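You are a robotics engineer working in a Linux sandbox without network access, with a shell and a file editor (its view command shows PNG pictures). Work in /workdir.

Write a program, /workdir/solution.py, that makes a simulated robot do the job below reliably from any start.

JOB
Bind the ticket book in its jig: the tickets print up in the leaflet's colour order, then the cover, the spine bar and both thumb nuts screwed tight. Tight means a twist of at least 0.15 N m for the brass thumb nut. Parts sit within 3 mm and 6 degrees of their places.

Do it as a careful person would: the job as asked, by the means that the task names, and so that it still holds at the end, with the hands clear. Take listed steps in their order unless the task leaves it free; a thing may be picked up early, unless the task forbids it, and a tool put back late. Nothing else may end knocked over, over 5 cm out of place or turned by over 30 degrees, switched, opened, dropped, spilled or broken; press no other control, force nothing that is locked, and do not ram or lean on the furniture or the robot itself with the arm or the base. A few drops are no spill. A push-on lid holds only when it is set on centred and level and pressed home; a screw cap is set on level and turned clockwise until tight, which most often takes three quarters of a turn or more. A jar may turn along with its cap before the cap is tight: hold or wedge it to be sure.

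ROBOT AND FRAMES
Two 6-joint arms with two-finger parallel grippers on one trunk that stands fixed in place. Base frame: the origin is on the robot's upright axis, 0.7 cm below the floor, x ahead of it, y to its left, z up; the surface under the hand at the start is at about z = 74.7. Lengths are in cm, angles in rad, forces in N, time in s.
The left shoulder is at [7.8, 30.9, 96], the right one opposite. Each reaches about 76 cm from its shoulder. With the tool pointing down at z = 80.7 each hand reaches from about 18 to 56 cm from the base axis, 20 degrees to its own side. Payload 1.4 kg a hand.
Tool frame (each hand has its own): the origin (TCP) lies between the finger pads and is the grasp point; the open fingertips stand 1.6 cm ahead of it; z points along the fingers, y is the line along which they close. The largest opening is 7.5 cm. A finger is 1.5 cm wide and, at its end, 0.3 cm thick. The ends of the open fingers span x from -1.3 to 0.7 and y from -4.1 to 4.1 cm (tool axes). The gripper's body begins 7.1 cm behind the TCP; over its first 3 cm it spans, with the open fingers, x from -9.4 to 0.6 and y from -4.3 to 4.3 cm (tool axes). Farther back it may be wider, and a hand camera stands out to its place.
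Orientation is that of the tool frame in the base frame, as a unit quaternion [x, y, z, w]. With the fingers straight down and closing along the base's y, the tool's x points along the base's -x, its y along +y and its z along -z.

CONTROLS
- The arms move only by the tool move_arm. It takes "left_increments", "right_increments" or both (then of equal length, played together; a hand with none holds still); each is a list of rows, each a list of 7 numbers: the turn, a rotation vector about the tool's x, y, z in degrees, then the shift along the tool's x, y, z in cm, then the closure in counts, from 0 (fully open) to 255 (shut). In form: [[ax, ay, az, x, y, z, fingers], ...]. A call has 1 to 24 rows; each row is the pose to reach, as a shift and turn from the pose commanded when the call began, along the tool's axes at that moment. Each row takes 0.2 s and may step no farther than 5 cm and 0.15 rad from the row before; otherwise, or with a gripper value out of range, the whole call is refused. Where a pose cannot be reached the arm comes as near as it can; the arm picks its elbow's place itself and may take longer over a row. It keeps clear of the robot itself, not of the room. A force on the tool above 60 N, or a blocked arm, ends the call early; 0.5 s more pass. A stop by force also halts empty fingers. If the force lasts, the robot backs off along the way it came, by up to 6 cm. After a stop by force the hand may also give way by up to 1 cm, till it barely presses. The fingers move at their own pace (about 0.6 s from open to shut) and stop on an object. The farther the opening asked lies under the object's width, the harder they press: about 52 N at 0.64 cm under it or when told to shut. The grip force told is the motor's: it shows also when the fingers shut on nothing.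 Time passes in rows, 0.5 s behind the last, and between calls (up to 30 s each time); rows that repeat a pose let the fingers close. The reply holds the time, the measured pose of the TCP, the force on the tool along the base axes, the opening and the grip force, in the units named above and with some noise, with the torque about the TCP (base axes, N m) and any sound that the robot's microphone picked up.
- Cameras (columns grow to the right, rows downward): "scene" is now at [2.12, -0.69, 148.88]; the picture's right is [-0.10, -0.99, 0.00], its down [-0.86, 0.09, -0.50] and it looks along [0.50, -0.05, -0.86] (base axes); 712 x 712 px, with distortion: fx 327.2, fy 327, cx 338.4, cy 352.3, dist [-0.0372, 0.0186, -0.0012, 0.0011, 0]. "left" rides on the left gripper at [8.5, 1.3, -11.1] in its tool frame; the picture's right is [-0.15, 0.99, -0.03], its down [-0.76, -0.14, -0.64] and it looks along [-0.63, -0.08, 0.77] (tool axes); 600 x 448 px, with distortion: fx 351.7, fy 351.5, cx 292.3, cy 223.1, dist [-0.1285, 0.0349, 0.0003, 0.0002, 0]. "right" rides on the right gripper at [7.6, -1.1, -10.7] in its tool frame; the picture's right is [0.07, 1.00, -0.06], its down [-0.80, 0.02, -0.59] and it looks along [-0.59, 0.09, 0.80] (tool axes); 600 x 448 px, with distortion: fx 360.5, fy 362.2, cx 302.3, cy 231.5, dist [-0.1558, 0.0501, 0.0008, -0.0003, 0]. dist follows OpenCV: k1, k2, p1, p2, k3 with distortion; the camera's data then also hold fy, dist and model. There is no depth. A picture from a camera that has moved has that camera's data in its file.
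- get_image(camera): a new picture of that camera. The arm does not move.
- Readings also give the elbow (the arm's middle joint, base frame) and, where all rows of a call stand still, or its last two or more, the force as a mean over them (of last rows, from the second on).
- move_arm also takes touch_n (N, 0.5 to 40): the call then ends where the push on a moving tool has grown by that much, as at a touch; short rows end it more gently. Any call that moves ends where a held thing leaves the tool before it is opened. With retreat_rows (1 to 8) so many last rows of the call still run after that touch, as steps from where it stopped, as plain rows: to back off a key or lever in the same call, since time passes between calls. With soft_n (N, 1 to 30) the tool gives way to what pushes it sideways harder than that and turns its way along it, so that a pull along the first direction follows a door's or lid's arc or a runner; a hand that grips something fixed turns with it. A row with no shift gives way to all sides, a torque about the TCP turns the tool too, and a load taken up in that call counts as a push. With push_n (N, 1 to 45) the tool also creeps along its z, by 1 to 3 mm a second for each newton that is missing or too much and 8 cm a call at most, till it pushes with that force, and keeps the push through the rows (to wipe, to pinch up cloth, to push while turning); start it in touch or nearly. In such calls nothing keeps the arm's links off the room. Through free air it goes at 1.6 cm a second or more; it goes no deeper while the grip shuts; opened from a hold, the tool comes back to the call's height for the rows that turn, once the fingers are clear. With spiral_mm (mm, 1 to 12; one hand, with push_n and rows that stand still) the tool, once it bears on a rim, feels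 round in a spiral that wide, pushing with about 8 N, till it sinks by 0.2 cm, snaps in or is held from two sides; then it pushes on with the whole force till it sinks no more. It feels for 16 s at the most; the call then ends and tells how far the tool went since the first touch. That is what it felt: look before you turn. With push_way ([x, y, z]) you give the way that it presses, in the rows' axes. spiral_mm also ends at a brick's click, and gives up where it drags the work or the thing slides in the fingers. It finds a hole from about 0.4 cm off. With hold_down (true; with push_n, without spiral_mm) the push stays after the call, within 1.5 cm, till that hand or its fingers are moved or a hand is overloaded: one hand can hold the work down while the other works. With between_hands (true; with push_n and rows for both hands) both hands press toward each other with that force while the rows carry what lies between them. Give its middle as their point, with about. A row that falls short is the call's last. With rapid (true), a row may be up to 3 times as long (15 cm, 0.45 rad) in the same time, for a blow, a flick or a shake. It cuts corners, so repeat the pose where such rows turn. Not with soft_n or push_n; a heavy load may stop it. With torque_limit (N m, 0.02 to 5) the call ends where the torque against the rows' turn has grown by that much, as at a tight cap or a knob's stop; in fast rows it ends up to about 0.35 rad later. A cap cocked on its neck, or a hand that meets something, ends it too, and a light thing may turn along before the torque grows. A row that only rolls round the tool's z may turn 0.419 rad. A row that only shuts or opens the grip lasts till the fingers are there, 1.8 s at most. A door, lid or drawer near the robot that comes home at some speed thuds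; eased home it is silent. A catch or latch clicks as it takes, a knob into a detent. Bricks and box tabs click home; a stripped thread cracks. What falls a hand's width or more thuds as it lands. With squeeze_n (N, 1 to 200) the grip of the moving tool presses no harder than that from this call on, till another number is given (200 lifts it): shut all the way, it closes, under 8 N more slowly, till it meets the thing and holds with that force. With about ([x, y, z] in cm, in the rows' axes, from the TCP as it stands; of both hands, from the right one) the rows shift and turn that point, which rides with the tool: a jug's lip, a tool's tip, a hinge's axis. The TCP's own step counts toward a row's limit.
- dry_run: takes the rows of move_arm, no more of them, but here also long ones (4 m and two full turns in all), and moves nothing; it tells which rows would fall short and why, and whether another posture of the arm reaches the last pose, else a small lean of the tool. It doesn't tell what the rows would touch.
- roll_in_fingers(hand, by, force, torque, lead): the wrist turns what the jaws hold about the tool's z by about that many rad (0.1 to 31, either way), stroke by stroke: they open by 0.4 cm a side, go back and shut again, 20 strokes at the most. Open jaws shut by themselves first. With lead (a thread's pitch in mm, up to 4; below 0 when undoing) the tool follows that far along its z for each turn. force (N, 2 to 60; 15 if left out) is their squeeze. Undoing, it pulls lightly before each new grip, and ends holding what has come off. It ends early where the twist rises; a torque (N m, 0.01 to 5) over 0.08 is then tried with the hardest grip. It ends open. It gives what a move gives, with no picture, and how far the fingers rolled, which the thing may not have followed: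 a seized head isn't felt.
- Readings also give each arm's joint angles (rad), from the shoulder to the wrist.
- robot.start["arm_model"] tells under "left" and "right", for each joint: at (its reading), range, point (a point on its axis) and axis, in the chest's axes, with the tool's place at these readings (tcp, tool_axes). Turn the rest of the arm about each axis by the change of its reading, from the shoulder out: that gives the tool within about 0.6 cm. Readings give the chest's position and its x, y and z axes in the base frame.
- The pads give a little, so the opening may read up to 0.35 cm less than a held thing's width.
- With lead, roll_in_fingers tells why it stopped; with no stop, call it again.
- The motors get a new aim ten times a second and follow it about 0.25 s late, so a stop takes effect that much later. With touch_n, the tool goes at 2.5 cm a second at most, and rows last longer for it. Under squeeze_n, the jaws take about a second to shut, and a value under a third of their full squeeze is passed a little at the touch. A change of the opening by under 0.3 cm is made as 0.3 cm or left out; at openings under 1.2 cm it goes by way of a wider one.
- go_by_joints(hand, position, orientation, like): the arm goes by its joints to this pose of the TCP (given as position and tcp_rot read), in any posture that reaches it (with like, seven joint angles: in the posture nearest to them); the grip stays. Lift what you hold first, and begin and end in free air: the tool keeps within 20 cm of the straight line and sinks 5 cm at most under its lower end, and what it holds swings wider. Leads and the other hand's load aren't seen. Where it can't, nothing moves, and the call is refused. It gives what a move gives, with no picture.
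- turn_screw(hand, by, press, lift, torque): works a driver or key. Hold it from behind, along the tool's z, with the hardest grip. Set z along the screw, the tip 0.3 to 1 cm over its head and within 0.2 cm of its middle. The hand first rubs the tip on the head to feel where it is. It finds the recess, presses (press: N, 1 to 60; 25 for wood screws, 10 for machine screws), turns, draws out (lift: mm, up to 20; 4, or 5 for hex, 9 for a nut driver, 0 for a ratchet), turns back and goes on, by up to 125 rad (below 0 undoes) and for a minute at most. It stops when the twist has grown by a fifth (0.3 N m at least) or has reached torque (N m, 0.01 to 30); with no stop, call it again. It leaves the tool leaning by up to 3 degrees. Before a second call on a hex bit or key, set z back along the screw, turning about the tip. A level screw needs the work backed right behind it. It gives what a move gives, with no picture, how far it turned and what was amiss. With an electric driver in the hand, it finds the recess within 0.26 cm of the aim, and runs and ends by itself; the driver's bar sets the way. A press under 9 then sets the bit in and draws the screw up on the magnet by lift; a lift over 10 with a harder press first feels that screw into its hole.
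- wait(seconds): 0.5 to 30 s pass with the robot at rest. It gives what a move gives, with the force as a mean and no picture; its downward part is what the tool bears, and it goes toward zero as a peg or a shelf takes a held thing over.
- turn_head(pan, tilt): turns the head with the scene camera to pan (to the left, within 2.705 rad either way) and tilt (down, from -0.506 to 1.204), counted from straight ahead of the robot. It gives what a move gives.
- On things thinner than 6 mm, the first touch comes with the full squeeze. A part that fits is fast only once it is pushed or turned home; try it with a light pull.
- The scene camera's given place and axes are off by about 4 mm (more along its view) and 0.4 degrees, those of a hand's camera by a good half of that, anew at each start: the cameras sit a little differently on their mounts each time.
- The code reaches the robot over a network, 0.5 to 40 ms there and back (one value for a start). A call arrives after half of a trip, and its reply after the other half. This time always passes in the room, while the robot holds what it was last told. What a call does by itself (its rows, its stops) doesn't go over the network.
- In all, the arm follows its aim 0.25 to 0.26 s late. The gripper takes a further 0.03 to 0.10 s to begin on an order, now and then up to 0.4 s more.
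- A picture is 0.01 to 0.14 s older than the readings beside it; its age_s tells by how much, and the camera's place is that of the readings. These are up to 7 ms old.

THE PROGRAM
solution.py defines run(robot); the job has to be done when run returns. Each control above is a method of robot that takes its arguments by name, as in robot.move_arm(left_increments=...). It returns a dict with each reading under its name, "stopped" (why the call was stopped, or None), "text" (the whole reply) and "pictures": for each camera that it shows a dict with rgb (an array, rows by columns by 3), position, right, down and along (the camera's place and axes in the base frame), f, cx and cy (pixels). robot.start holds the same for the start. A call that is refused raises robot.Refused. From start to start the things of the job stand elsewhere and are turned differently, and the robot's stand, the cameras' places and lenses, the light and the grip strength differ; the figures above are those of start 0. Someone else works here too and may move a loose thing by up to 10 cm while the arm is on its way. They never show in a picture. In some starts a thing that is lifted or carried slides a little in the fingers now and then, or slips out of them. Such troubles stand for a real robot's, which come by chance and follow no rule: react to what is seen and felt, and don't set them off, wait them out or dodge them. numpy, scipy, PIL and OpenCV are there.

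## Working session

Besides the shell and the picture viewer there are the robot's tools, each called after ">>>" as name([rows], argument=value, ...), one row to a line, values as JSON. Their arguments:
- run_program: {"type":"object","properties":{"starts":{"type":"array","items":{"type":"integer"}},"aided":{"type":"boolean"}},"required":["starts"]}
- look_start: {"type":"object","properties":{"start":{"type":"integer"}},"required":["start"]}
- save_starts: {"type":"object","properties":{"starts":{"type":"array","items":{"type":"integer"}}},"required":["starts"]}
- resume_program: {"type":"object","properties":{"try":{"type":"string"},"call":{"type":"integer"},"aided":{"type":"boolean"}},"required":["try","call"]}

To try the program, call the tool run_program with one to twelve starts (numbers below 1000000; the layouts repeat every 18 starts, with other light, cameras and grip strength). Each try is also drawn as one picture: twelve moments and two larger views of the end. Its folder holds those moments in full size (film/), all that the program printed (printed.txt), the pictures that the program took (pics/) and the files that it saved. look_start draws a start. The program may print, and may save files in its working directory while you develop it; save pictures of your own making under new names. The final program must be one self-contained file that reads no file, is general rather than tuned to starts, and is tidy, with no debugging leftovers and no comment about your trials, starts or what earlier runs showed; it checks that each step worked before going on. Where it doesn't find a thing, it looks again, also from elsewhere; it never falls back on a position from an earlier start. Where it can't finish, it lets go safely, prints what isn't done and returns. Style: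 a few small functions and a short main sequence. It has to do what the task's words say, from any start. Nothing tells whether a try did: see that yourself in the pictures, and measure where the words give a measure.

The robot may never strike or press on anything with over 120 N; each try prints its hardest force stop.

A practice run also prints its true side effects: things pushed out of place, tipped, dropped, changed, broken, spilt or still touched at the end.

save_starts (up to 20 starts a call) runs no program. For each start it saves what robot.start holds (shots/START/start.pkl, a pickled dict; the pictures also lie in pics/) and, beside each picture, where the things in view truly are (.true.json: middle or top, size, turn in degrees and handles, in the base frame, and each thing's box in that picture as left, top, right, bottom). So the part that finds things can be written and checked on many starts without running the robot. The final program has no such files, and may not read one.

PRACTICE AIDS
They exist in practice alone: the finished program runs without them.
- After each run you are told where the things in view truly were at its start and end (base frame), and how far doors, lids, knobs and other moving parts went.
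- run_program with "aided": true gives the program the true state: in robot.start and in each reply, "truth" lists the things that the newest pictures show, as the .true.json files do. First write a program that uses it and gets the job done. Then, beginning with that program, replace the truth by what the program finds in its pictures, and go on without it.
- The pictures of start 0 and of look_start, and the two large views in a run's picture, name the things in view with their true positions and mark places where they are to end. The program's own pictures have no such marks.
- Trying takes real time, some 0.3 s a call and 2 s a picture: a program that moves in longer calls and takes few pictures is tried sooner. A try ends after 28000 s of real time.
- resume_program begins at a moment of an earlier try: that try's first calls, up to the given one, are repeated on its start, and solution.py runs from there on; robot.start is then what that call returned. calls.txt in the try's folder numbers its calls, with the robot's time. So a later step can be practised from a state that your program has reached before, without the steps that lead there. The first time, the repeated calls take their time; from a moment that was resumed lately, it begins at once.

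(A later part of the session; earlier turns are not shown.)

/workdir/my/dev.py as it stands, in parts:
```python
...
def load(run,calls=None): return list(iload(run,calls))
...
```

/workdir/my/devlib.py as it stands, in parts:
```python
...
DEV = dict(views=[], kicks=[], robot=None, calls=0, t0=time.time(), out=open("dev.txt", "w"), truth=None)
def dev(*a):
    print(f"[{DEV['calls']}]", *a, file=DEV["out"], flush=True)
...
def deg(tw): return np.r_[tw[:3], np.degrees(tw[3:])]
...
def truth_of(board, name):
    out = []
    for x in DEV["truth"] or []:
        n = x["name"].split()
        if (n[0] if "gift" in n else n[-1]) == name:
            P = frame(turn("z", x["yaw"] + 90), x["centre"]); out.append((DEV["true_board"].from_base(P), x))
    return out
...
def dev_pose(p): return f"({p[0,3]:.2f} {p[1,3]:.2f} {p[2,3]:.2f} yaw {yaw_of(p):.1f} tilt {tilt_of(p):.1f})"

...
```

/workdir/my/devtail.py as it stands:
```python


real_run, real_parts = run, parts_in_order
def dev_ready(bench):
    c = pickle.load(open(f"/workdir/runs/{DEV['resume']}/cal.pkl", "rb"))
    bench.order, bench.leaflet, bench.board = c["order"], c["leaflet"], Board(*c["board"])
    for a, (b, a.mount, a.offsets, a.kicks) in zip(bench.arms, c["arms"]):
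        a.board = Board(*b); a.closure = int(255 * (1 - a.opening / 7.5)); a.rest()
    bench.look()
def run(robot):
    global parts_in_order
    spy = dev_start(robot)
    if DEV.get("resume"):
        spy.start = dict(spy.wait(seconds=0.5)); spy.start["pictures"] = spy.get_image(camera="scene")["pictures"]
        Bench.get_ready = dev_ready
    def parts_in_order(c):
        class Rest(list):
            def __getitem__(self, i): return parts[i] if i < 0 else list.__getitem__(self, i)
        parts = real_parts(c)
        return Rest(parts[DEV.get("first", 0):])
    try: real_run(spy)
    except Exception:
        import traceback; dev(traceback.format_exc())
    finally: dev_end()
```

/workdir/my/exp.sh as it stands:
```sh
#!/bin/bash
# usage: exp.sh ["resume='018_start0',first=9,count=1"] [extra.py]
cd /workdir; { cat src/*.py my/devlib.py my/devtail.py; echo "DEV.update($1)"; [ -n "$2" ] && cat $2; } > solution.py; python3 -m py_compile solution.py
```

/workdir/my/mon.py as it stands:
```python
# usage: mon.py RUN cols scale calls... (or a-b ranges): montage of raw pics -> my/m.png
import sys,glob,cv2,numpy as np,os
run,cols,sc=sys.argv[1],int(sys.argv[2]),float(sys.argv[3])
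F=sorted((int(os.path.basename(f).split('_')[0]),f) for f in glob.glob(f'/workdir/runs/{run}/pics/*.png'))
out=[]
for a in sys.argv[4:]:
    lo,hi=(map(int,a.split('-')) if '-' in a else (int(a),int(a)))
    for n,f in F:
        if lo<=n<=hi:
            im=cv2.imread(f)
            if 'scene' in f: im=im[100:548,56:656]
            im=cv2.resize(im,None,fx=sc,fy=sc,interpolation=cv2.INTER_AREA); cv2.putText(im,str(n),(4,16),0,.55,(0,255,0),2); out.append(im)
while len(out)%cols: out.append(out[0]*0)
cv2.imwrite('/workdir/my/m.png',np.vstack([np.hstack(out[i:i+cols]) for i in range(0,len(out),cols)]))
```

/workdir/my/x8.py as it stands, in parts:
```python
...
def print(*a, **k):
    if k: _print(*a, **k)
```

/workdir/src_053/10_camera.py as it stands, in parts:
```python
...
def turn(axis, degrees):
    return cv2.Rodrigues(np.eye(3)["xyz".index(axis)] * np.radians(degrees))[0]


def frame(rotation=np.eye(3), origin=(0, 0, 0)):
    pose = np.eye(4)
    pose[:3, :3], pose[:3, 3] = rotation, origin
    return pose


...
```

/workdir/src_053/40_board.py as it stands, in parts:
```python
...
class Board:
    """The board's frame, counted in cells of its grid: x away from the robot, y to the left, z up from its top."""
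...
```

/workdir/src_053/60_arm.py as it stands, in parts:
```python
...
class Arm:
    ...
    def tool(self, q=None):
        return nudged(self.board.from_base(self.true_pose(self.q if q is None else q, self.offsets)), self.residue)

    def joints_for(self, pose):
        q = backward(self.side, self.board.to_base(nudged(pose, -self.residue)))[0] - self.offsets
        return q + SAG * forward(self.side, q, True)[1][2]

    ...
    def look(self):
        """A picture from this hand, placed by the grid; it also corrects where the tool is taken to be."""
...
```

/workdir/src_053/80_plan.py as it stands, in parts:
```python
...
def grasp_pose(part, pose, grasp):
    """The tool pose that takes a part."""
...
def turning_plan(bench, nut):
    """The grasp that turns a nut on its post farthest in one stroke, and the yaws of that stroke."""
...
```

>>> run_program(starts=[98,99,100,101,102,103,104,105,106,109,110,111])

```text
start 98: the program ran to its end; ended at 2118 s after 1639 calls; force stops 0; side effects: tbook back was pushed out of place; picture: runs/054_start98/film.png
truly, at the start (base frame, cm): red gift ticket middle [48.3, 30.5, 74.8], turned -104.0 degrees; orange gift ticket middle [37.8, 14.7, 74.8], turned -110.0 degrees; yellow gift ticket middle [36.7, 29.6, 74.8], turned -73.0 degrees; green gift ticket middle [50.9, -14.6, 74.8], turned -72.0 degrees; blue gift ticket middle [39.8, -15.2, 74.8], turned -101.0 degrees; purple gift ticket middle [49.6, 16.2, 74.8], turned 99.0 degrees; pink gift ticket middle [40.3, -30.1, 74.8], turned 73.0 degrees; ticket book cover middle [51.4, -29.6, 74.9], turned -91.0 degrees; spine bar middle [26.3, 5.6, 74.1], turned -69.0 degrees; brass thumb nut middle [29.4, 21.9, 74.4], turned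 -158.0 degrees; brass thumb nut middle [56.5, -13.0, 74.4], turned 50.0 degrees; grey project board middle [43.0, 0.1, 74.2], turned -87.0 degrees; ticket book back middle [47.8, 0.3, 76.4], turned -87.0 degrees
truly, at the end (base frame, cm): red gift ticket middle [42.8, -0.6, 74.8], turned -6.0 degrees; orange gift ticket middle [42.8, -0.6, 75.0], turned -6.0 degrees; yellow gift ticket middle [42.8, -0.5, 75.2], turned -6.0 degrees; green gift ticket middle [42.8, -0.5, 75.4], turned -6.0 degrees; blue gift ticket middle [42.8, -0.5, 75.5], turned -7.0 degrees; purple gift ticket middle [42.7, -0.5, 75.7], turned -7.0 degrees; pink gift ticket middle [42.7, -0.5, 75.9], turned -7.0 degrees; ticket book cover middle [42.6, -0.5, 76.1], turned -7.0 degrees; spine bar middle [46.8, 4.2, 76.5], turned -100.0 degrees; brass thumb nut middle [46.2, 0.9, 78.3], turned 176.0 degrees; brass thumb nut middle [49.8, -3.1, 75.2], turned 99.0 degrees
Trying again: the nut isn't on its post.
Trying again: the nut isn't on its post.
Trying again: the nut isn't between the fingers.
Trying again: the nut isn't on its post.
Trying again: the nut isn't on its post.
Stopped: the nut can't be fitted. Not done: nut, nut.

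start 99: the program ran to its end; ended at 1555 s after 1166 calls; force stops 0; side effects: none; picture: runs/054_start99/film.png
truly, at the start (base frame, cm): red gift ticket middle [46.9, -14.6, 76.2], turned -82.0 degrees; orange gift ticket middle [36.2, 16.0, 76.2], turned 110.0 degrees; yellow gift ticket middle [35.5, -28.6, 76.2], turned -83.0 degrees; green gift ticket middle [36.6, 30.0, 76.2], turned -125.0 degrees; blue gift ticket middle [48.4, 29.5, 76.2], turned 65.0 degrees; purple gift ticket middle [35.8, -14.4, 76.2], turned 101.0 degrees; pink gift ticket middle [47.1, -28.7, 76.2], turned -85.0 degrees; ticket book cover middle [48.4, 15.3, 76.2], turned 114.0 degrees; spine bar middle [35.0, 1.1, 75.7], turned 68.0 degrees; brass thumb nut middle [26.9, -1.8, 75.8], turned 122.0 degrees; brass thumb nut middle [24.8, 4.6, 75.2], turned 61.0 degrees; grey project board middle [40.7, 0.6, 75.5], turned -91.0 degrees; ticket book back middle [45.4, 0.5, 77.7], turned -91.0 degrees
truly, at the end (base frame, cm): red gift ticket middle [45.4, 0.5, 76.4], turned -92.0 degrees; orange gift ticket middle [45.4, 0.5, 76.6], turned -92.0 degrees; yellow gift ticket middle [45.4, 0.5, 76.8], turned -92.0 degrees; green gift ticket middle [45.4, 0.5, 76.9], turned -92.0 degrees; blue gift ticket middle [45.4, 0.5, 77.1], turned -92.0 degrees; purple gift ticket middle [45.4, 0.5, 77.3], turned -91.0 degrees; pink gift ticket middle [45.4, 0.6, 77.5], turned -91.0 degrees; ticket book cover middle [45.4, 0.6, 77.7], turned -91.0 degrees; spine bar middle [47.1, 0.6, 78.2], turned 89.0 degrees; brass thumb nut middle [47.1, -2.9, 79.0], turned 64.0 degrees; brass thumb nut middle [47.2, 3.9, 79.0], turned -104.0 degrees
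Trying again: stopped in row 21 (right hand): the held thing left the tool; the commanded pose is now the measured one.

start 100: the program ran to its end; ended at 1357 s after 1003 calls; force stops 0; side effects: none; picture: runs/054_start100/film.png
truly, at the start (base frame, cm): red gift ticket middle [43.5, 42.1, 76.5], turned 68.0 degrees; orange gift ticket middle [37.6, -2.5, 76.5], turned 118.0 degrees; yellow gift ticket middle [45.0, 28.5, 76.5], turned 112.0 degrees; green gift ticket middle [48.0, -0.9, 76.5], turned 94.0 degrees; blue gift ticket middle [39.2, -16.5, 76.5], turned 119.0 degrees; purple gift ticket middle [49.3, -14.8, 76.5], turned -105.0 degrees; pink gift ticket middle [32.4, 41.0, 76.5], turned 95.0 degrees; ticket book cover middle [34.7, 26.9, 76.5], turned 81.0 degrees; spine bar middle [32.3, 12.0, 76.0], turned 80.0 degrees; brass thumb nut middle [32.2, -8.8, 76.1], turned 170.0 degrees; brass thumb nut middle [36.1, 16.8, 76.1], turned -40.0 degrees; grey project board middle [40.0, 12.9, 75.9], turned -84.0 degrees; ticket book back middle [44.5, 13.4, 78.0], turned -84.0 degrees
truly, at the end (base frame, cm): red gift ticket middle [44.5, 13.4, 76.7], turned -84.0 degrees; orange gift ticket middle [44.6, 13.4, 76.9], turned -84.0 degrees; yellow gift ticket middle [44.6, 13.4, 77.1], turned -84.0 degrees; green gift ticket middle [44.6, 13.4, 77.2], turned -84.0 degrees; blue gift ticket middle [44.6, 13.4, 77.4], turned -84.0 degrees; purple gift ticket middle [44.6, 13.4, 77.6], turned -84.0 degrees; pink gift ticket middle [44.6, 13.4, 77.8], turned -84.0 degrees; ticket book cover middle [44.6, 13.4, 78.0], turned -84.0 degrees; spine bar middle [46.3, 13.6, 78.5], turned 96.0 degrees; brass thumb nut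 middle [46.6, 10.3, 79.3], turned 2.0 degrees; brass thumb nut middle [46.0, 16.9, 79.3], turned 169.0 degrees; grey project board middle [40.0, 12.9, 75.9], turned -84.0 degrees; ticket book back middle [44.6, 13.4, 77.9], turned -84.0 degrees

start 101: the program ran to its end; ended at 1795 s after 1359 calls; force stops 0; side effects: none; picture: runs/054_start101/film.png
truly, at the start (base frame, cm): red gift ticket middle [43.1, -40.0, 75.9], turned -116.0 degrees; orange gift ticket middle [44.5, -26.2, 75.9], turned 85.0 degrees; yellow gift ticket middle [55.5, -26.7, 75.9], turned 85.0 degrees; green gift ticket middle [48.0, 19.9, 75.9], turned -81.0 degrees; blue gift ticket middle [46.6, 5.9, 75.9], turned 79.0 degrees; purple gift ticket middle [59.5, 18.8, 75.9], turned 72.0 degrees; pink gift ticket middle [54.5, -41.4, 75.9], turned 113.0 degrees; ticket book cover middle [58.6, 4.8, 76.0], turned 87.0 degrees; spine bar middle [36.8, -23.5, 75.4], turned 84.0 degrees; brass thumb nut middle [50.4, -1.2, 75.5], turned -125.0 degrees; brass thumb nut middle [65.6, -6.2, 75.5], turned -76.0 degrees; grey project board middle [49.9, -10.5, 75.3], turned -94.0 degrees; ticket book back middle [54.8, -10.9, 77.5], turned -94.0 degrees
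truly, at the end (base frame, cm): red gift ticket middle [54.8, -10.9, 76.2], turned -95.0 degrees; orange gift ticket middle [54.7, -10.9, 76.4], turned -95.0 degrees; yellow gift ticket middle [54.8, -10.9, 76.5], turned -95.0 degrees; green gift ticket middle [54.8, -10.9, 76.7], turned -95.0 degrees; blue gift ticket middle [54.7, -10.9, 76.9], turned -95.0 degrees; purple gift ticket middle [54.7, -10.9, 77.1], turned -95.0 degrees; pink gift ticket middle [54.8, -10.9, 77.3], turned -95.0 degrees; ticket book cover middle [54.8, -10.9, 77.5], turned -95.0 degrees; spine bar middle [56.6, -11.1, 78.0], turned -95.0 degrees; brass thumb nut middle [56.3, -14.5, 78.9], turned 4.0 degrees; brass thumb nut middle [56.9, -7.5, 78.9], turned 31.0 degrees
Trying again: stopped in row 11 (right hand): the held thing left the tool; the commanded pose is now the measured one.
Trying again: the cover doesn't lie as it did.
Trying again: stopped in row 12 (right hand): the held thing left the tool; the commanded pose is now the measured one.

start 102: the program ran to its end; ended at 1266 s after 961 calls; force stops 0; side effects: none; picture: runs/054_start102/film.png
truly, at the start (base frame, cm): red gift ticket middle [37.2, -17.0, 76.0], turned -82.0 degrees; orange gift ticket middle [44.7, 41.9, 76.0], turned -89.0 degrees; yellow gift ticket middle [33.3, 41.1, 76.0], turned -92.0 degrees; green gift ticket middle [36.8, -3.1, 76.0], turned -51.0 degrees; blue gift ticket middle [48.8, -16.5, 76.0], turned -68.0 degrees; purple gift ticket middle [45.9, 27.3, 76.0], turned 102.0 degrees; pink gift ticket middle [34.4, 26.4, 76.0], turned 122.0 degrees; ticket book cover middle [48.4, -2.3, 76.1], turned 97.0 degrees; spine bar middle [33.0, 10.4,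 75.6], turned -94.0 degrees; brass thumb nut middle [51.8, 24.1, 75.7], turned -54.0 degrees; brass thumb nut middle [26.3, 8.1, 75.7], turned 106.0 degrees; grey project board middle [39.9, 12.3, 75.4], turned -86.0 degrees; ticket book back middle [44.6, 12.6, 77.5], turned -86.0 degrees
truly, at the end (base frame, cm): red gift ticket middle [44.5, 12.5, 76.3], turned -87.0 degrees; orange gift ticket middle [44.6, 12.5, 76.4], turned -87.0 degrees; yellow gift ticket middle [44.6, 12.5, 76.6], turned -87.0 degrees; green gift ticket middle [44.6, 12.5, 76.8], turned -87.0 degrees; blue gift ticket middle [44.6, 12.6, 77.0], turned -87.0 degrees; purple gift ticket middle [44.6, 12.5, 77.2], turned -87.0 degrees; pink gift ticket middle [44.6, 12.6, 77.4], turned -87.0 degrees; ticket book cover middle [44.6, 12.5, 77.6], turned -86.0 degrees; spine bar middle [46.3, 12.7, 78.1], turned -86.0 degrees; brass thumb nut middle [46.2, 16.0, 78.9], turned -37.0 degrees; brass thumb nut middle [46.6, 9.3, 78.9], turned 131.0 degrees; grey project board middle [39.9, 12.3, 75.4], turned -86.0 degrees; ticket book back middle [44.6, 12.6, 77.5], turned -87.0 degrees

start 103: the program ran to its end; ended at 1441 s after 1054 calls; force stops 0; side effects: none; picture: runs/054_start103/film.png
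truly, at the start (base frame, cm): red gift ticket middle [54.7, 24.3, 75.3], turned -109.0 degrees; orange gift ticket middle [35.7, -34.8, 75.3], turned 81.0 degrees; yellow gift ticket middle [49.5, -21.7, 75.3], turned 85.0 degrees; green gift ticket middle [47.5, -37.0, 75.3], turned -82.0 degrees; blue gift ticket middle [43.3, 25.9, 75.3], turned -94.0 degrees; purple gift ticket middle [53.5, 9.6, 75.3], turned 96.0 degrees; pink gift ticket middle [37.8, -20.5, 75.3], turned 105.0 degrees; ticket book cover middle [41.3, 10.9, 75.4], turned -97.0 degrees; spine bar middle [61.1, 4.9, 74.8], turned -87.0 degrees; brass thumb nut middle [31.3, 8.0, 74.9], turned -162.0 degrees; brass thumb nut middle [35.8, -12.8, 74.9], turned -134.0 degrees; grey project board middle [44.0, -5.4, 74.7], turned -97.0 degrees; ticket book back middle [48.9, -6.0, 76.9], turned -97.0 degrees
truly, at the end (base frame, cm): red gift ticket middle [48.9, -6.0, 75.6], turned -97.0 degrees; orange gift ticket middle [48.9, -6.1, 75.8], turned -97.0 degrees; yellow gift ticket middle [48.8, -6.0, 76.0], turned -97.0 degrees; green gift ticket middle [48.9, -5.9, 76.2], turned -97.0 degrees; blue gift ticket middle [48.8, -6.0, 76.4], turned -97.0 degrees; purple gift ticket middle [48.9, -6.0, 76.6], turned -97.0 degrees; pink gift ticket middle [48.8, -6.0, 76.7], turned -97.0 degrees; ticket book cover middle [48.9, -6.0, 77.0], turned -97.0 degrees; spine bar middle [50.7, -6.2, 77.5], turned 83.0 degrees; brass thumb nut middle [51.2, -2.7, 78.4], turned -85.0 degrees; brass thumb nut middle [50.3, -9.8, 78.4], turned 112.0 degrees

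start 104: the program ran to its end; ended at 1329 s after 985 calls; force stops 0; side effects: none; picture: runs/054_start104/film.png
truly, at the start (base frame, cm): red gift ticket middle [49.8, -4.8, 76.0], turned 99.0 degrees; orange gift ticket middle [38.3, -5.5, 76.0], turned -71.0 degrees; yellow gift ticket middle [39.7, -20.1, 76.0], turned -91.0 degrees; green gift ticket middle [45.7, 39.4, 76.0], turned -83.0 degrees; blue gift ticket middle [35.9, 24.1, 76.0], turned -114.0 degrees; purple gift ticket middle [50.8, -19.4, 76.0], turned -82.0 degrees; pink gift ticket middle [35.2, 38.7, 76.0], turned -68.0 degrees; ticket book cover middle [46.9, 25.5, 76.0], turned -75.0 degrees; spine bar middle [57.0, -7.9, 75.5], turned 100.0 degrees; brass thumb nut middle [35.0, 2.6, 75.6], turned 135.0 degrees; brass thumb nut middle [39.8, 39.2, 75.6], turned 180.0 degrees; grey project board middle [41.5, 9.5, 75.4], turned -86.0 degrees; ticket book back middle [46.2, 9.8, 77.5], turned -86.0 degrees; ticket book leaflet middle [71.3, 22.2, 87.5], turned -97.0 degrees
truly, at the end (base frame, cm): red gift ticket middle [46.1, 9.8, 76.2], turned -86.0 degrees; orange gift ticket middle [46.2, 9.8, 76.4], turned -86.0 degrees; yellow gift ticket middle [46.2, 9.8, 76.6], turned -86.0 degrees; green gift ticket middle [46.2, 9.8, 76.8], turned -86.0 degrees; blue gift ticket middle [46.2, 9.8, 77.0], turned -86.0 degrees; purple gift ticket middle [46.2, 9.8, 77.1], turned -86.0 degrees; pink gift ticket middle [46.2, 9.8, 77.3], turned -86.0 degrees; ticket book cover middle [46.2, 9.8, 77.5], turned -86.0 degrees; spine bar middle [48.0, 10.0, 78.0], turned -86.0 degrees; brass thumb nut middle [48.2, 6.6, 78.9], turned 17.0 degrees; brass thumb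 nut middle [47.7, 13.4, 78.9], turned 39.0 degrees; grey project board middle [41.5, 9.5, 75.4], turned -86.0 degrees

start 105: the program ran to its end; ended at 1556 s after 1187 calls; force stops 0; side effects: none; picture: runs/054_start105/film.png
truly, at the start (base frame, cm): red gift ticket middle [42.7, 34.6, 75.6], turned -82.0 degrees; orange gift ticket middle [38.4, -23.2, 75.6], turned 87.0 degrees; yellow gift ticket middle [41.3, 20.4, 75.6], turned -82.0 degrees; green gift ticket middle [50.0, -10.0, 75.6], turned 93.0 degrees; blue gift ticket middle [53.3, 33.9, 75.6], turned 107.0 degrees; purple gift ticket middle [52.7, 19.5, 75.6], turned 90.0 degrees; pink gift ticket middle [48.9, -24.3, 75.6], turned 86.0 degrees; ticket book cover middle [39.6, -8.8, 75.7], turned -97.0 degrees; spine bar middle [55.5, -16.3, 75.2], turned 85.0 degrees; brass thumb nut middle [42.2, 4.3, 75.3], turned -128.0 degrees; brass thumb nut middle [31.4, 2.9, 75.3], turned -73.0 degrees; grey project board middle [44.6, 5.5, 75.0], turned -95.0 degrees; ticket book back middle [49.2, 5.2, 77.1], turned -95.0 degrees
truly, at the end (base frame, cm): red gift ticket middle [49.3, 5.1, 75.9], turned -95.0 degrees; orange gift ticket middle [49.3, 5.1, 76.0], turned -95.0 degrees; yellow gift ticket middle [49.3, 5.2, 76.2], turned -95.0 degrees; green gift ticket middle [49.3, 5.2, 76.4], turned -95.0 degrees; blue gift ticket middle [49.3, 5.2, 76.6], turned -95.0 degrees; purple gift ticket middle [49.3, 5.2, 76.8], turned -95.0 degrees; pink gift ticket middle [49.2, 5.2, 77.0], turned -95.0 degrees; ticket book cover middle [49.3, 5.2, 77.2], turned -95.0 degrees; spine bar middle [51.1, 5.1, 77.7], turned 85.0 degrees; brass thumb nut middle [50.7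, 1.7, 78.5], turned -164.0 degrees; brass thumb nut middle [51.3, 8.4, 78.5], turned -131.0 degrees; grey project board middle [44.6, 5.5, 75.0], turned -95.0 degrees

start 106: the program ran to its end; ended at 1332 s after 978 calls; force stops 0; side effects: none; picture: runs/054_start106/film.png
truly, at the start (base frame, cm): red gift ticket middle [40.8, -37.3, 74.9], turned -108.0 degrees; orange gift ticket middle [41.8, 6.5, 74.9], turned -79.0 degrees; yellow gift ticket middle [51.7, -23.8, 74.9], turned 91.0 degrees; green gift ticket middle [52.1, 6.5, 74.9], turned -73.0 degrees; blue gift ticket middle [52.9, 20.3, 74.9], turned -104.0 degrees; purple gift ticket middle [41.1, 20.4, 74.9], turned 106.0 degrees; pink gift ticket middle [40.8, -23.4, 74.9], turned -100.0 degrees; ticket book cover middle [51.4, -37.0, 75.0], turned -106.0 degrees; spine bar middle [40.4, -13.1, 74.5], turned -174.0 degrees; brass thumb nut middle [41.3, -9.4, 74.6], turned -86.0 degrees; brass thumb nut middle [58.5, -1.1, 74.6], turned -174.0 degrees; grey project board middle [45.2, -8.4, 74.3], turned -91.0 degrees; ticket book back middle [49.9, -8.4, 76.4], turned -91.0 degrees
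truly, at the end (base frame, cm): red gift ticket middle [49.9, -8.4, 75.2], turned -92.0 degrees; orange gift ticket middle [49.9, -8.4, 75.3], turned -91.0 degrees; yellow gift ticket middle [49.9, -8.4, 75.5], turned -91.0 degrees; green gift ticket middle [49.9, -8.4, 75.7], turned -92.0 degrees; blue gift ticket middle [49.9, -8.4, 75.9], turned -92.0 degrees; purple gift ticket middle [49.9, -8.4, 76.1], turned -92.0 degrees; pink gift ticket middle [49.9, -8.4, 76.3], turned -91.0 degrees; ticket book cover middle [49.9, -8.4, 76.5], turned -91.0 degrees; spine bar middle [51.7, -8.4, 77.0], turned 89.0 degrees; brass thumb nut middle [51.8, -5.1, 77.8], turned 7.0 degrees; brass thumb nut middle [51.6, -11.8, 77.8], turned 32.0 degrees

start 109: the program ran to its end; ended at 1333 s after 995 calls; force stops 0; side effects: none; picture: runs/054_start109/film.png
truly, at the start (base frame, cm): red gift ticket middle [31.0, -19.8, 76.3], turned 78.0 degrees; orange gift ticket middle [40.8, -35.6, 76.3], turned -95.0 degrees; yellow gift ticket middle [47.8, 24.7, 76.3], turned -74.0 degrees; green gift ticket middle [29.8, -34.6, 76.3], turned -85.0 degrees; blue gift ticket middle [35.4, 26.1, 76.3], turned -98.0 degrees; purple gift ticket middle [46.1, 10.1, 76.3], turned 96.0 degrees; pink gift ticket middle [34.2, 11.7, 76.3], turned 83.0 degrees; ticket book cover middle [42.9, -21.1, 76.3], turned -90.0 degrees; spine bar middle [22.4, -22.2, 75.8], turned -112.0 degrees; brass thumb nut middle [53.1, 2.5, 75.9], turned 91.0 degrees; brass thumb nut middle [51.5, -8.0, 75.9], turned -148.0 degrees; grey project board middle [36.9, -4.8, 75.6], turned -96.0 degrees; ticket book back middle [41.7, -5.3, 77.8], turned -96.0 degrees; ticket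 book leaflet middle [70.1, -7.2, 87.7], turned -105.0 degrees
truly, at the end (base frame, cm): red gift ticket middle [41.7, -5.3, 76.5], turned -96.0 degrees; orange gift ticket middle [41.8, -5.2, 76.7], turned -97.0 degrees; yellow gift ticket middle [41.8, -5.3, 76.9], turned -96.0 degrees; green gift ticket middle [41.7, -5.3, 77.1], turned -96.0 degrees; blue gift ticket middle [41.7, -5.2, 77.3], turned -96.0 degrees; purple gift ticket middle [41.7, -5.2, 77.5], turned -96.0 degrees; pink gift ticket middle [41.8, -5.3, 77.7], turned -96.0 degrees; ticket book cover middle [41.7, -5.3, 77.9], turned -96.0 degrees; spine bar middle [43.6, -5.5, 78.4], turned -96.0 degrees; brass thumb nut middle [44.0, -1.9, 79.3], turned 73.0 degrees; brass thumb nut middle [43.2, -8.9, 79.3], turned -31.0 degrees; grey project board middle [36.9, -4.7, 75.6], turned -96.0 degrees; ticket book back middle [41.7, -5.2, 77.8], turned -96.0 degrees

start 110: the program ran to its end; ended at 1413 s after 1052 calls; force stops 0; side effects: none; picture: runs/054_start110/film.png
truly, at the start (base frame, cm): red gift ticket middle [38.2, -22.6, 76.5], turned -90.0 degrees; orange gift ticket middle [39.1, -8.7, 76.5], turned 88.0 degrees; yellow gift ticket middle [54.1, 20.4, 76.5], turned 91.0 degrees; green gift ticket middle [50.7, -9.9, 76.5], turned -102.0 degrees; blue gift ticket middle [48.9, -23.6, 76.5], turned 99.0 degrees; purple gift ticket middle [43.9, 36.7, 76.5], turned -115.0 degrees; pink gift ticket middle [55.6, 35.5, 76.5], turned -102.0 degrees; ticket book cover middle [42.6, 21.9, 76.5], turned -89.0 degrees; spine bar middle [55.6, -11.3, 76.0], turned 76.0 degrees; brass thumb nut middle [39.3, 39.7, 76.1], turned 95.0 degrees; brass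 thumb nut middle [29.3, -28.6, 76.1], turned 120.0 degrees; grey project board middle [45.2, 6.2, 75.9], turned -96.0 degrees; ticket book back middle [50.0, 5.7, 78.0], turned -96.0 degrees
truly, at the end (base frame, cm): red gift ticket middle [50.0, 5.8, 76.7], turned -97.0 degrees; orange gift ticket middle [50.0, 5.7, 76.9], turned -96.0 degrees; yellow gift ticket middle [50.0, 5.8, 77.1], turned -97.0 degrees; green gift ticket middle [50.0, 5.7, 77.3], turned -96.0 degrees; blue gift ticket middle [50.0, 5.7, 77.5], turned -96.0 degrees; purple gift ticket middle [50.0, 5.7, 77.7], turned -96.0 degrees; pink gift ticket middle [50.0, 5.7, 77.8], turned -96.0 degrees; ticket book cover middle [50.0, 5.7, 78.1], turned -96.0 degrees; spine bar middle [51.8, 5.5, 78.5], turned 84.0 degrees; brass thumb nut middle [52.1, 9.0, 79.4], turned 66.0 degrees; brass thumb nut middle [51.4, 2.1, 79.4], turned -9.0 degrees

start 111: the program ran to its end; ended at 1637 s after 1253 calls; force stops 0; side effects: none; picture: runs/054_start111/film.png
truly, at the start (base frame, cm): red gift ticket middle [58.5, -25.8, 75.3], turned 73.0 degrees; orange gift ticket middle [59.8, -11.0, 75.3], turned -104.0 degrees; yellow gift ticket middle [48.2, -25.2, 75.3], turned 95.0 degrees; green gift ticket middle [61.3, 32.8, 75.3], turned 99.0 degrees; blue gift ticket middle [61.1, 18.9, 75.3], turned 80.0 degrees; purple gift ticket middle [49.7, 33.1, 75.3], turned -125.0 degrees; pink gift ticket middle [49.2, 19.5, 75.3], turned 86.0 degrees; ticket book cover middle [48.6, -11.1, 75.3], turned -79.0 degrees; spine bar middle [54.9, 21.6, 74.8], turned 102.0 degrees; brass thumb nut middle [41.8, -19.7, 74.9], turned -132.0 degrees; brass thumb nut middle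 [38.4, -2.3, 74.9], turned -165.0 degrees
truly, at the end (base frame, cm): red gift ticket middle [57.7, 3.8, 75.5], turned -92.0 degrees; orange gift ticket middle [57.7, 3.8, 75.7], turned -92.0 degrees; yellow gift ticket middle [57.7, 3.8, 75.9], turned -92.0 degrees; green gift ticket middle [57.7, 3.8, 76.1], turned -93.0 degrees; blue gift ticket middle [57.7, 3.8, 76.3], turned -93.0 degrees; purple gift ticket middle [57.7, 3.8, 76.4], turned -93.0 degrees; pink gift ticket middle [57.7, 3.9, 76.6], turned -92.0 degrees; ticket book cover middle [57.7, 3.8, 76.8], turned -93.0 degrees; spine bar middle [59.5, 3.7, 77.3], turned 88.0 degrees; brass thumb nut middle [59.3, 0.3, 78.2], turned 115.0 degrees; brass thumb nut middle [59.6, 7.2, 78.2], turned 162.0 degrees
```

```bash
cd /workdir; ls runs/054_start98/pics/*.png | sed 's/.*\///;s/.png//' | sort -n | awk -F_ '$1>560 && $1<1000' | sed 's/_left/L/;s/_right/R/;s/_scene/S/' | tr '\n' ' '
```

```text
567L 571L 575L 579L 583L 587L 593R 599L 603L 607L 612L 617L 621L 625L 627L 630L 632L 637L 647L 651L 653L 656L 658L 663L 666L 669L 670L 673L 675L 677L 679L 681L 683L 685L 690L 693S 697L 700L 704L 707L 718L 722L 728L 731L 733L 734L 736L 738L 740L 741L 743L 751L 761R 773R 782R 792R 806R 809R 812R 816R 819R 822R 827R 829R 832R 834R 839R 841R 842R 844R 846R 848R 855R 867R 878R 886R 889R 892R 896R 903L 906L 909L 913L 916S 919L 924R 927R 930R 933R 938L 943R 948L 954R 957R 962L 967R 973L 984L 
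```

```bash
cd /workdir; python3 my/mon.py 054_start98 5 0.42 690-700 728 740-819
```

```text
(no output)
```

View /workdir/my/m.png

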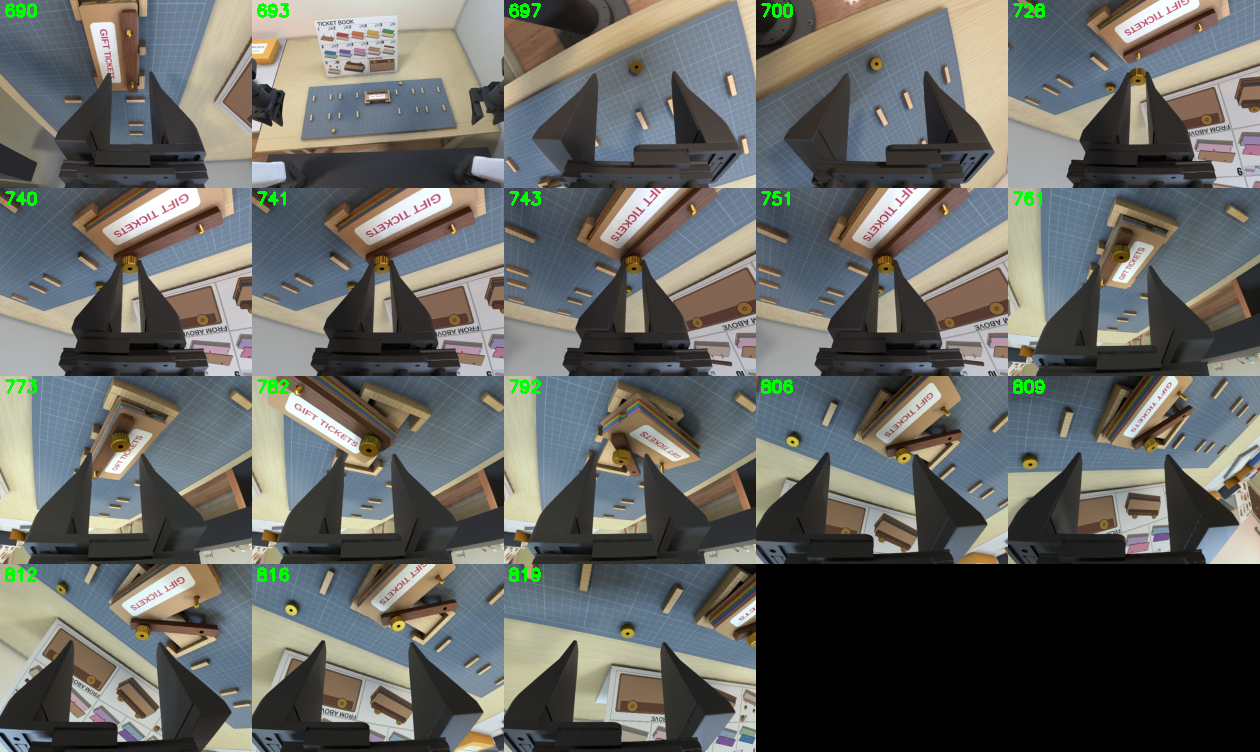

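```bash
cd /workdir; python3 - <<'E'
import glob,os,cv2,numpy as np
d='/workdir/runs/054_start98'
P=sorted({int(os.path.basename(f).split('_')[0]) for f in glob.glob(d+'/pics/*.png')}-{0})
C=[l.split() for l in open(d+'/calls.txt')]; G=[int(c[0]) for c in C if c[3]=='get_image']
a,b=G[P.index(751)],G[P.index(782)]
print(' '.join(f"{x[0]}:{float(x[1])-float(y[1]):.1f}" if x[3]=='move_arm' else 'j' if x[3][1]=='o' else f'\n[{x[0]}]' for x,y in zip(C[a-1:b],C[a-2:])))
cv2.imwrite('/workdir/my/m.png',np.hstack([cv2.resize(cv2.imread(f'{d}/pics/{c}_right.png')[0:290,150:440],None,fx=1.7,fy=1.7,interpolation=cv2.INTER_CUBIC) for c in (761,773)]))
E
my/exp.sh "count=0"
```

```text
[700] 701:1.1 702:1.3 703:2.2 j 705:4.2 j 707:3.0 708:4.3 j 
[710] 711:2.5 712:1.0 j 714:0.9 715:1.3 716:5.4 717:0.7 718:1.3 719:5.4 720:1.3 
[721] 722:2.0 723:0.9 724:1.3 725:6.1 726:0.7 727:1.4 728:5.3 729:1.3 
[730]
```

View /workdir/my/m.png

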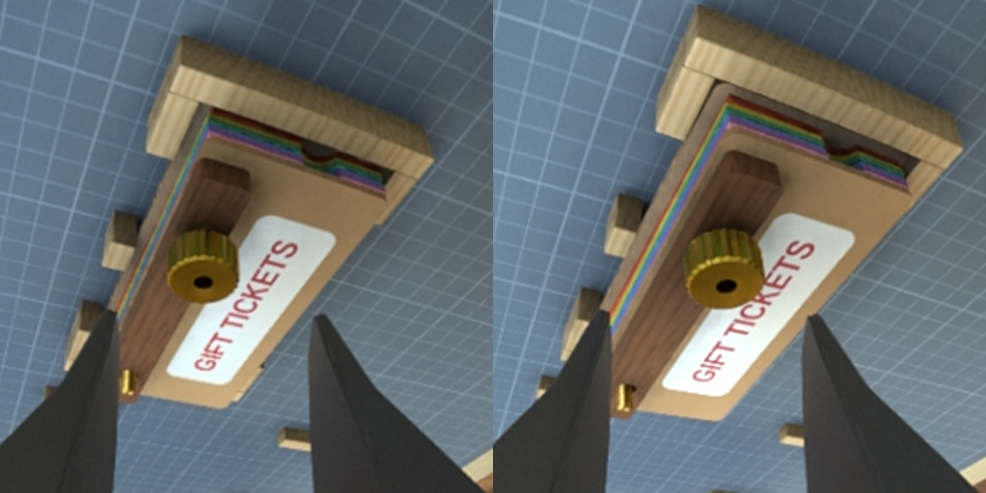

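>>> run_program(starts=[98], aided=true)

```text
start 98: the program ran to its end; ended at 53 s after 50 calls; force stops 0; side effects: none; picture: runs/055_start98/film.png
truly, at the start (base frame, cm): red gift ticket middle [48.3, 30.5, 74.8], turned -104.0 degrees; orange gift ticket middle [37.8, 14.7, 74.8], turned -110.0 degrees; yellow gift ticket middle [36.7, 29.6, 74.8], turned -73.0 degrees; green gift ticket middle [50.9, -14.6, 74.8], turned -72.0 degrees; blue gift ticket middle [39.8, -15.2, 74.8], turned -101.0 degrees; purple gift ticket middle [49.6, 16.2, 74.8], turned 99.0 degrees; pink gift ticket middle [40.3, -30.1, 74.8], turned 73.0 degrees; ticket book cover middle [51.4, -29.6, 74.9], turned -91.0 degrees; spine bar middle [26.3, 5.6, 74.1], turned -69.0 degrees; brass thumb nut middle [29.4, 21.9, 74.4], turned -158.0 degrees; brass thumb nut middle [56.5, -13.0, 74.4], turned 50.0 degrees; grey project board middle [43.0, 0.1, 74.2], turned -87.0 degrees; ticket book back middle [47.8, 0.3, 76.4], turned -87.0 degrees
truly, at the end (base frame, cm): red gift ticket middle [48.3, 30.5, 74.8], turned -104.0 degrees; orange gift ticket middle [37.8, 14.7, 74.8], turned -110.0 degrees; yellow gift ticket middle [36.7, 29.6, 74.8], turned -73.0 degrees; green gift ticket middle [50.9, -14.6, 74.8], turned -72.0 degrees; blue gift ticket middle [39.8, -15.2, 74.8], turned -101.0 degrees; purple gift ticket middle [49.6, 16.2, 74.8], turned 99.0 degrees; pink gift ticket middle [40.3, -30.1, 74.8], turned 73.0 degrees; ticket book cover middle [51.4, -29.6, 74.9], turned -91.0 degrees; spine bar middle [26.3, 5.6, 74.1], turned -69.0 degrees; brass thumb nut middle [29.4, 21.9, 74.4], turned -158.0 degrees; brass thumb nut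 middle [56.5, -13.0, 74.4], turned 50.0 degrees
```

```bash
cd /workdir; cat > my/x10.py <<'E'

def book(tag):
    out = {n: dev_pose(p) for n in ("red", "cover", "bar") for p, x in truth_of(None, n)}
    dev("BOOK", tag, out)
def dev_ready(bench):
    c = pickle.load(open(f"/workdir/runs/{DEV['resume']}/cal.pkl", "rb"))
    for a, (b, a.mount, a.offsets, a.kicks) in zip(bench.arms, c["arms"]):
        a.board = Board(*b); a.closure = int(255 * (1 - a.opening / 7.5))
    arm = bench.arms[1]
    dev("model", dev_pose(arm.tool()), arm.q, arm.reply["right_contact_force"])
    v = arm.look(); dev("seen", v.placed, dev_pose(arm.tool()), deg(arm.residue))
    dev([(x["name"], x["centre"], x["yaw"]) for x in DEV["truth"]])
    bench.order, bench.leaflet, bench.board = c["order"], c["leaflet"], Board(*c["board"])
    nut = real_parts(bench.order)[-2]; g, y = turning_plan(bench, nut)
    for yaw in y[::4].tolist() + [y[-1]]:
        t = grasp_pose(nut, frame(turn("z", yaw), nut.home[:3, 3] + [0, 0, .05]), g); dev("plan", g.arm.hand, g[1:], dev_pose(t), arm.joints_for(t))
    raise SystemError("dev stop")
E
my/exp.sh "resume='055_start98',first=9" my/x10.py; grep -vE "view|STEP|File|Trace|^ " runs/055_start98/dev.txt | cut -c1-220 | head
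```

```text
[0] true board [43.    0.1  73.96  3.    0.96] 0.9574999999999999
[5] leaflet [61.58  9.54 76.22  4.95 40.62] 0.93 [0.3  0.34 0.14 0.68 0.26 0.89 0.64]
[50] calibrated [43.67  0.93 72.94  4.56] 0.9551 [5, 5] rms 1.32 3.9
SystemError: dev stop

[50] real time 40 cpu 5
```

>>> resume_program(try="054_start98", call=716, aided=true)

```text
start 98: the program ran to its end; ended at 796 s after 3 calls; force stops 0; side effects: the hand isn't clear of tbook cover; picture: runs/056_start98/film.png
truly, at the start (base frame, cm): red gift ticket middle [48.3, 30.5, 74.8], turned -104.0 degrees; orange gift ticket middle [37.8, 14.7, 74.8], turned -110.0 degrees; yellow gift ticket middle [36.7, 29.6, 74.8], turned -73.0 degrees; green gift ticket middle [50.9, -14.6, 74.8], turned -72.0 degrees; blue gift ticket middle [39.8, -15.2, 74.8], turned -101.0 degrees; purple gift ticket middle [49.6, 16.2, 74.8], turned 99.0 degrees; pink gift ticket middle [40.3, -30.1, 74.8], turned 73.0 degrees; ticket book cover middle [51.4, -29.6, 74.9], turned -91.0 degrees; spine bar middle [26.3, 5.6, 74.1], turned -69.0 degrees; brass thumb nut middle [29.4, 21.9, 74.4], turned -158.0 degrees; brass thumb nut middle [56.5, -13.0, 74.4], turned 50.0 degrees; grey project board middle [43.0, 0.1, 74.2], turned -87.0 degrees; ticket book back middle [47.8, 0.3, 76.4], turned -87.0 degrees
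truly, at the end (base frame, cm): red gift ticket middle [47.8, 0.3, 75.1], turned -87.0 degrees; orange gift ticket middle [47.8, 0.4, 75.2], turned -87.0 degrees; yellow gift ticket middle [47.8, 0.3, 75.4], turned -87.0 degrees; green gift ticket middle [47.8, 0.3, 75.6], turned -87.0 degrees; blue gift ticket middle [47.8, 0.3, 75.8], turned -87.0 degrees; purple gift ticket middle [47.8, 0.3, 76.0], turned -87.0 degrees; ticket book cover middle [47.8, 0.4, 76.4], turned -88.0 degrees; spine bar middle [53.2, 0.2, 74.4], turned -84.0 degrees; brass thumb nut middle [60.0, -0.8, 73.5], turned 31.0 degrees; brass thumb nut middle [56.5, -13.0, 74.4], turned 50.0 degrees; ticket book back middle [47.8, 0.3, 76.4], turned -87.0 degrees; grey project board middle [43.0, 0.1, 74.2], turned -87.0 degrees; ticket book leaflet middle [74.2, 9.5, 86.3], turned -86.0 degrees
```

```bash
cd /workdir; cp my/final_053.py solution.py; grep -vE "File|Trace|^ " runs/056_start98/dev.txt | cut -c1-900
```

```text
[0] true board [43.    0.1  73.96  3.    0.96] 0.9574999999999999
[2] model (6.46 -3.16 6.38 yaw -54.7 tilt 24.0) [ 0.61  1.17 -0.86 -0.29 -0.44 -1.48] [-5.7, -5.3, 0.1]
[3] seen True (6.63 -3.17 6.19 yaw -54.5 tilt 24.1) [ 0.18 -0.01 -0.19  0.03 -0.21  0.14]
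[3] [('red gift ticket', [47.8, 0.3, 75.1], -87.0), ('orange gift ticket', [47.8, 0.4, 75.2], -87.0), ('yellow gift ticket', [47.8, 0.3, 75.4], -87.0), ('green gift ticket', [47.8, 0.3, 75.6], -87.0), ('blue gift ticket', [47.8, 0.3, 75.8], -87.0), ('purple gift ticket', [47.8, 0.3, 76.0], -87.0), ('ticket book cover', [47.8, 0.4, 76.4], -88.0), ('spine bar', [53.2, 0.2, 74.4], -84.0), ('brass thumb nut', [60.0, -0.8, 73.5], 31.0), ('brass thumb nut', [56.5, -13.0, 74.4], 50.0), ('ticket book back', [47.8, 0.3, 76.4], -87.0), ('grey project board', [43.0, 0.1, 74.2], -87.0), ('ticket book leaflet', [74.2, 9.5, 86.3], -86.0)]
[3] plan right (90, -24, 0, 0, 0) (7.04 -3.98 5.48 yaw 110.1 tilt 24.0) [ 0.49  1.22 -0.94 -0.24  0.39  1.5 ]
[3] plan right (90, -24, 0, 0, 0) (6.83 -4.00 5.48 yaw 80.1 tilt 24.0) [ 0.5   1.03 -0.55 -0.65  0.32  0.93]
[3] plan right (90, -24, 0, 0, 0) (6.64 -3.91 5.48 yaw 50.1 tilt 24.0) [ 0.53  0.94 -0.37 -0.88  0.14  0.39]
[3] plan right (90, -24, 0, 0, 0) (6.52 -3.74 5.48 yaw 20.1 tilt 24.0) [ 0.56  0.92 -0.33 -0.93 -0.08 -0.12]
[3] plan right (90, -24, 0, 0, 0) (6.50 -3.53 5.48 yaw -9.9 tilt 24.0) [ 0.59  0.97 -0.44 -0.79 -0.29 -0.65]
[3] plan right (90, -24, 0, 0, 0) (6.59 -3.34 5.48 yaw -39.9 tilt 24.0) [ 0.61  1.11 -0.71 -0.46 -0.42 -1.2 ]
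[3] plan right (90, -24, 0, 0, 0) (6.66 -3.27 5.48 yaw -54.9 tilt 24.0) [ 0.61  1.22 -0.94 -0.23 -0.44 -1.49]
SystemError: dev stop

[3] real time 705 cpu 1
```

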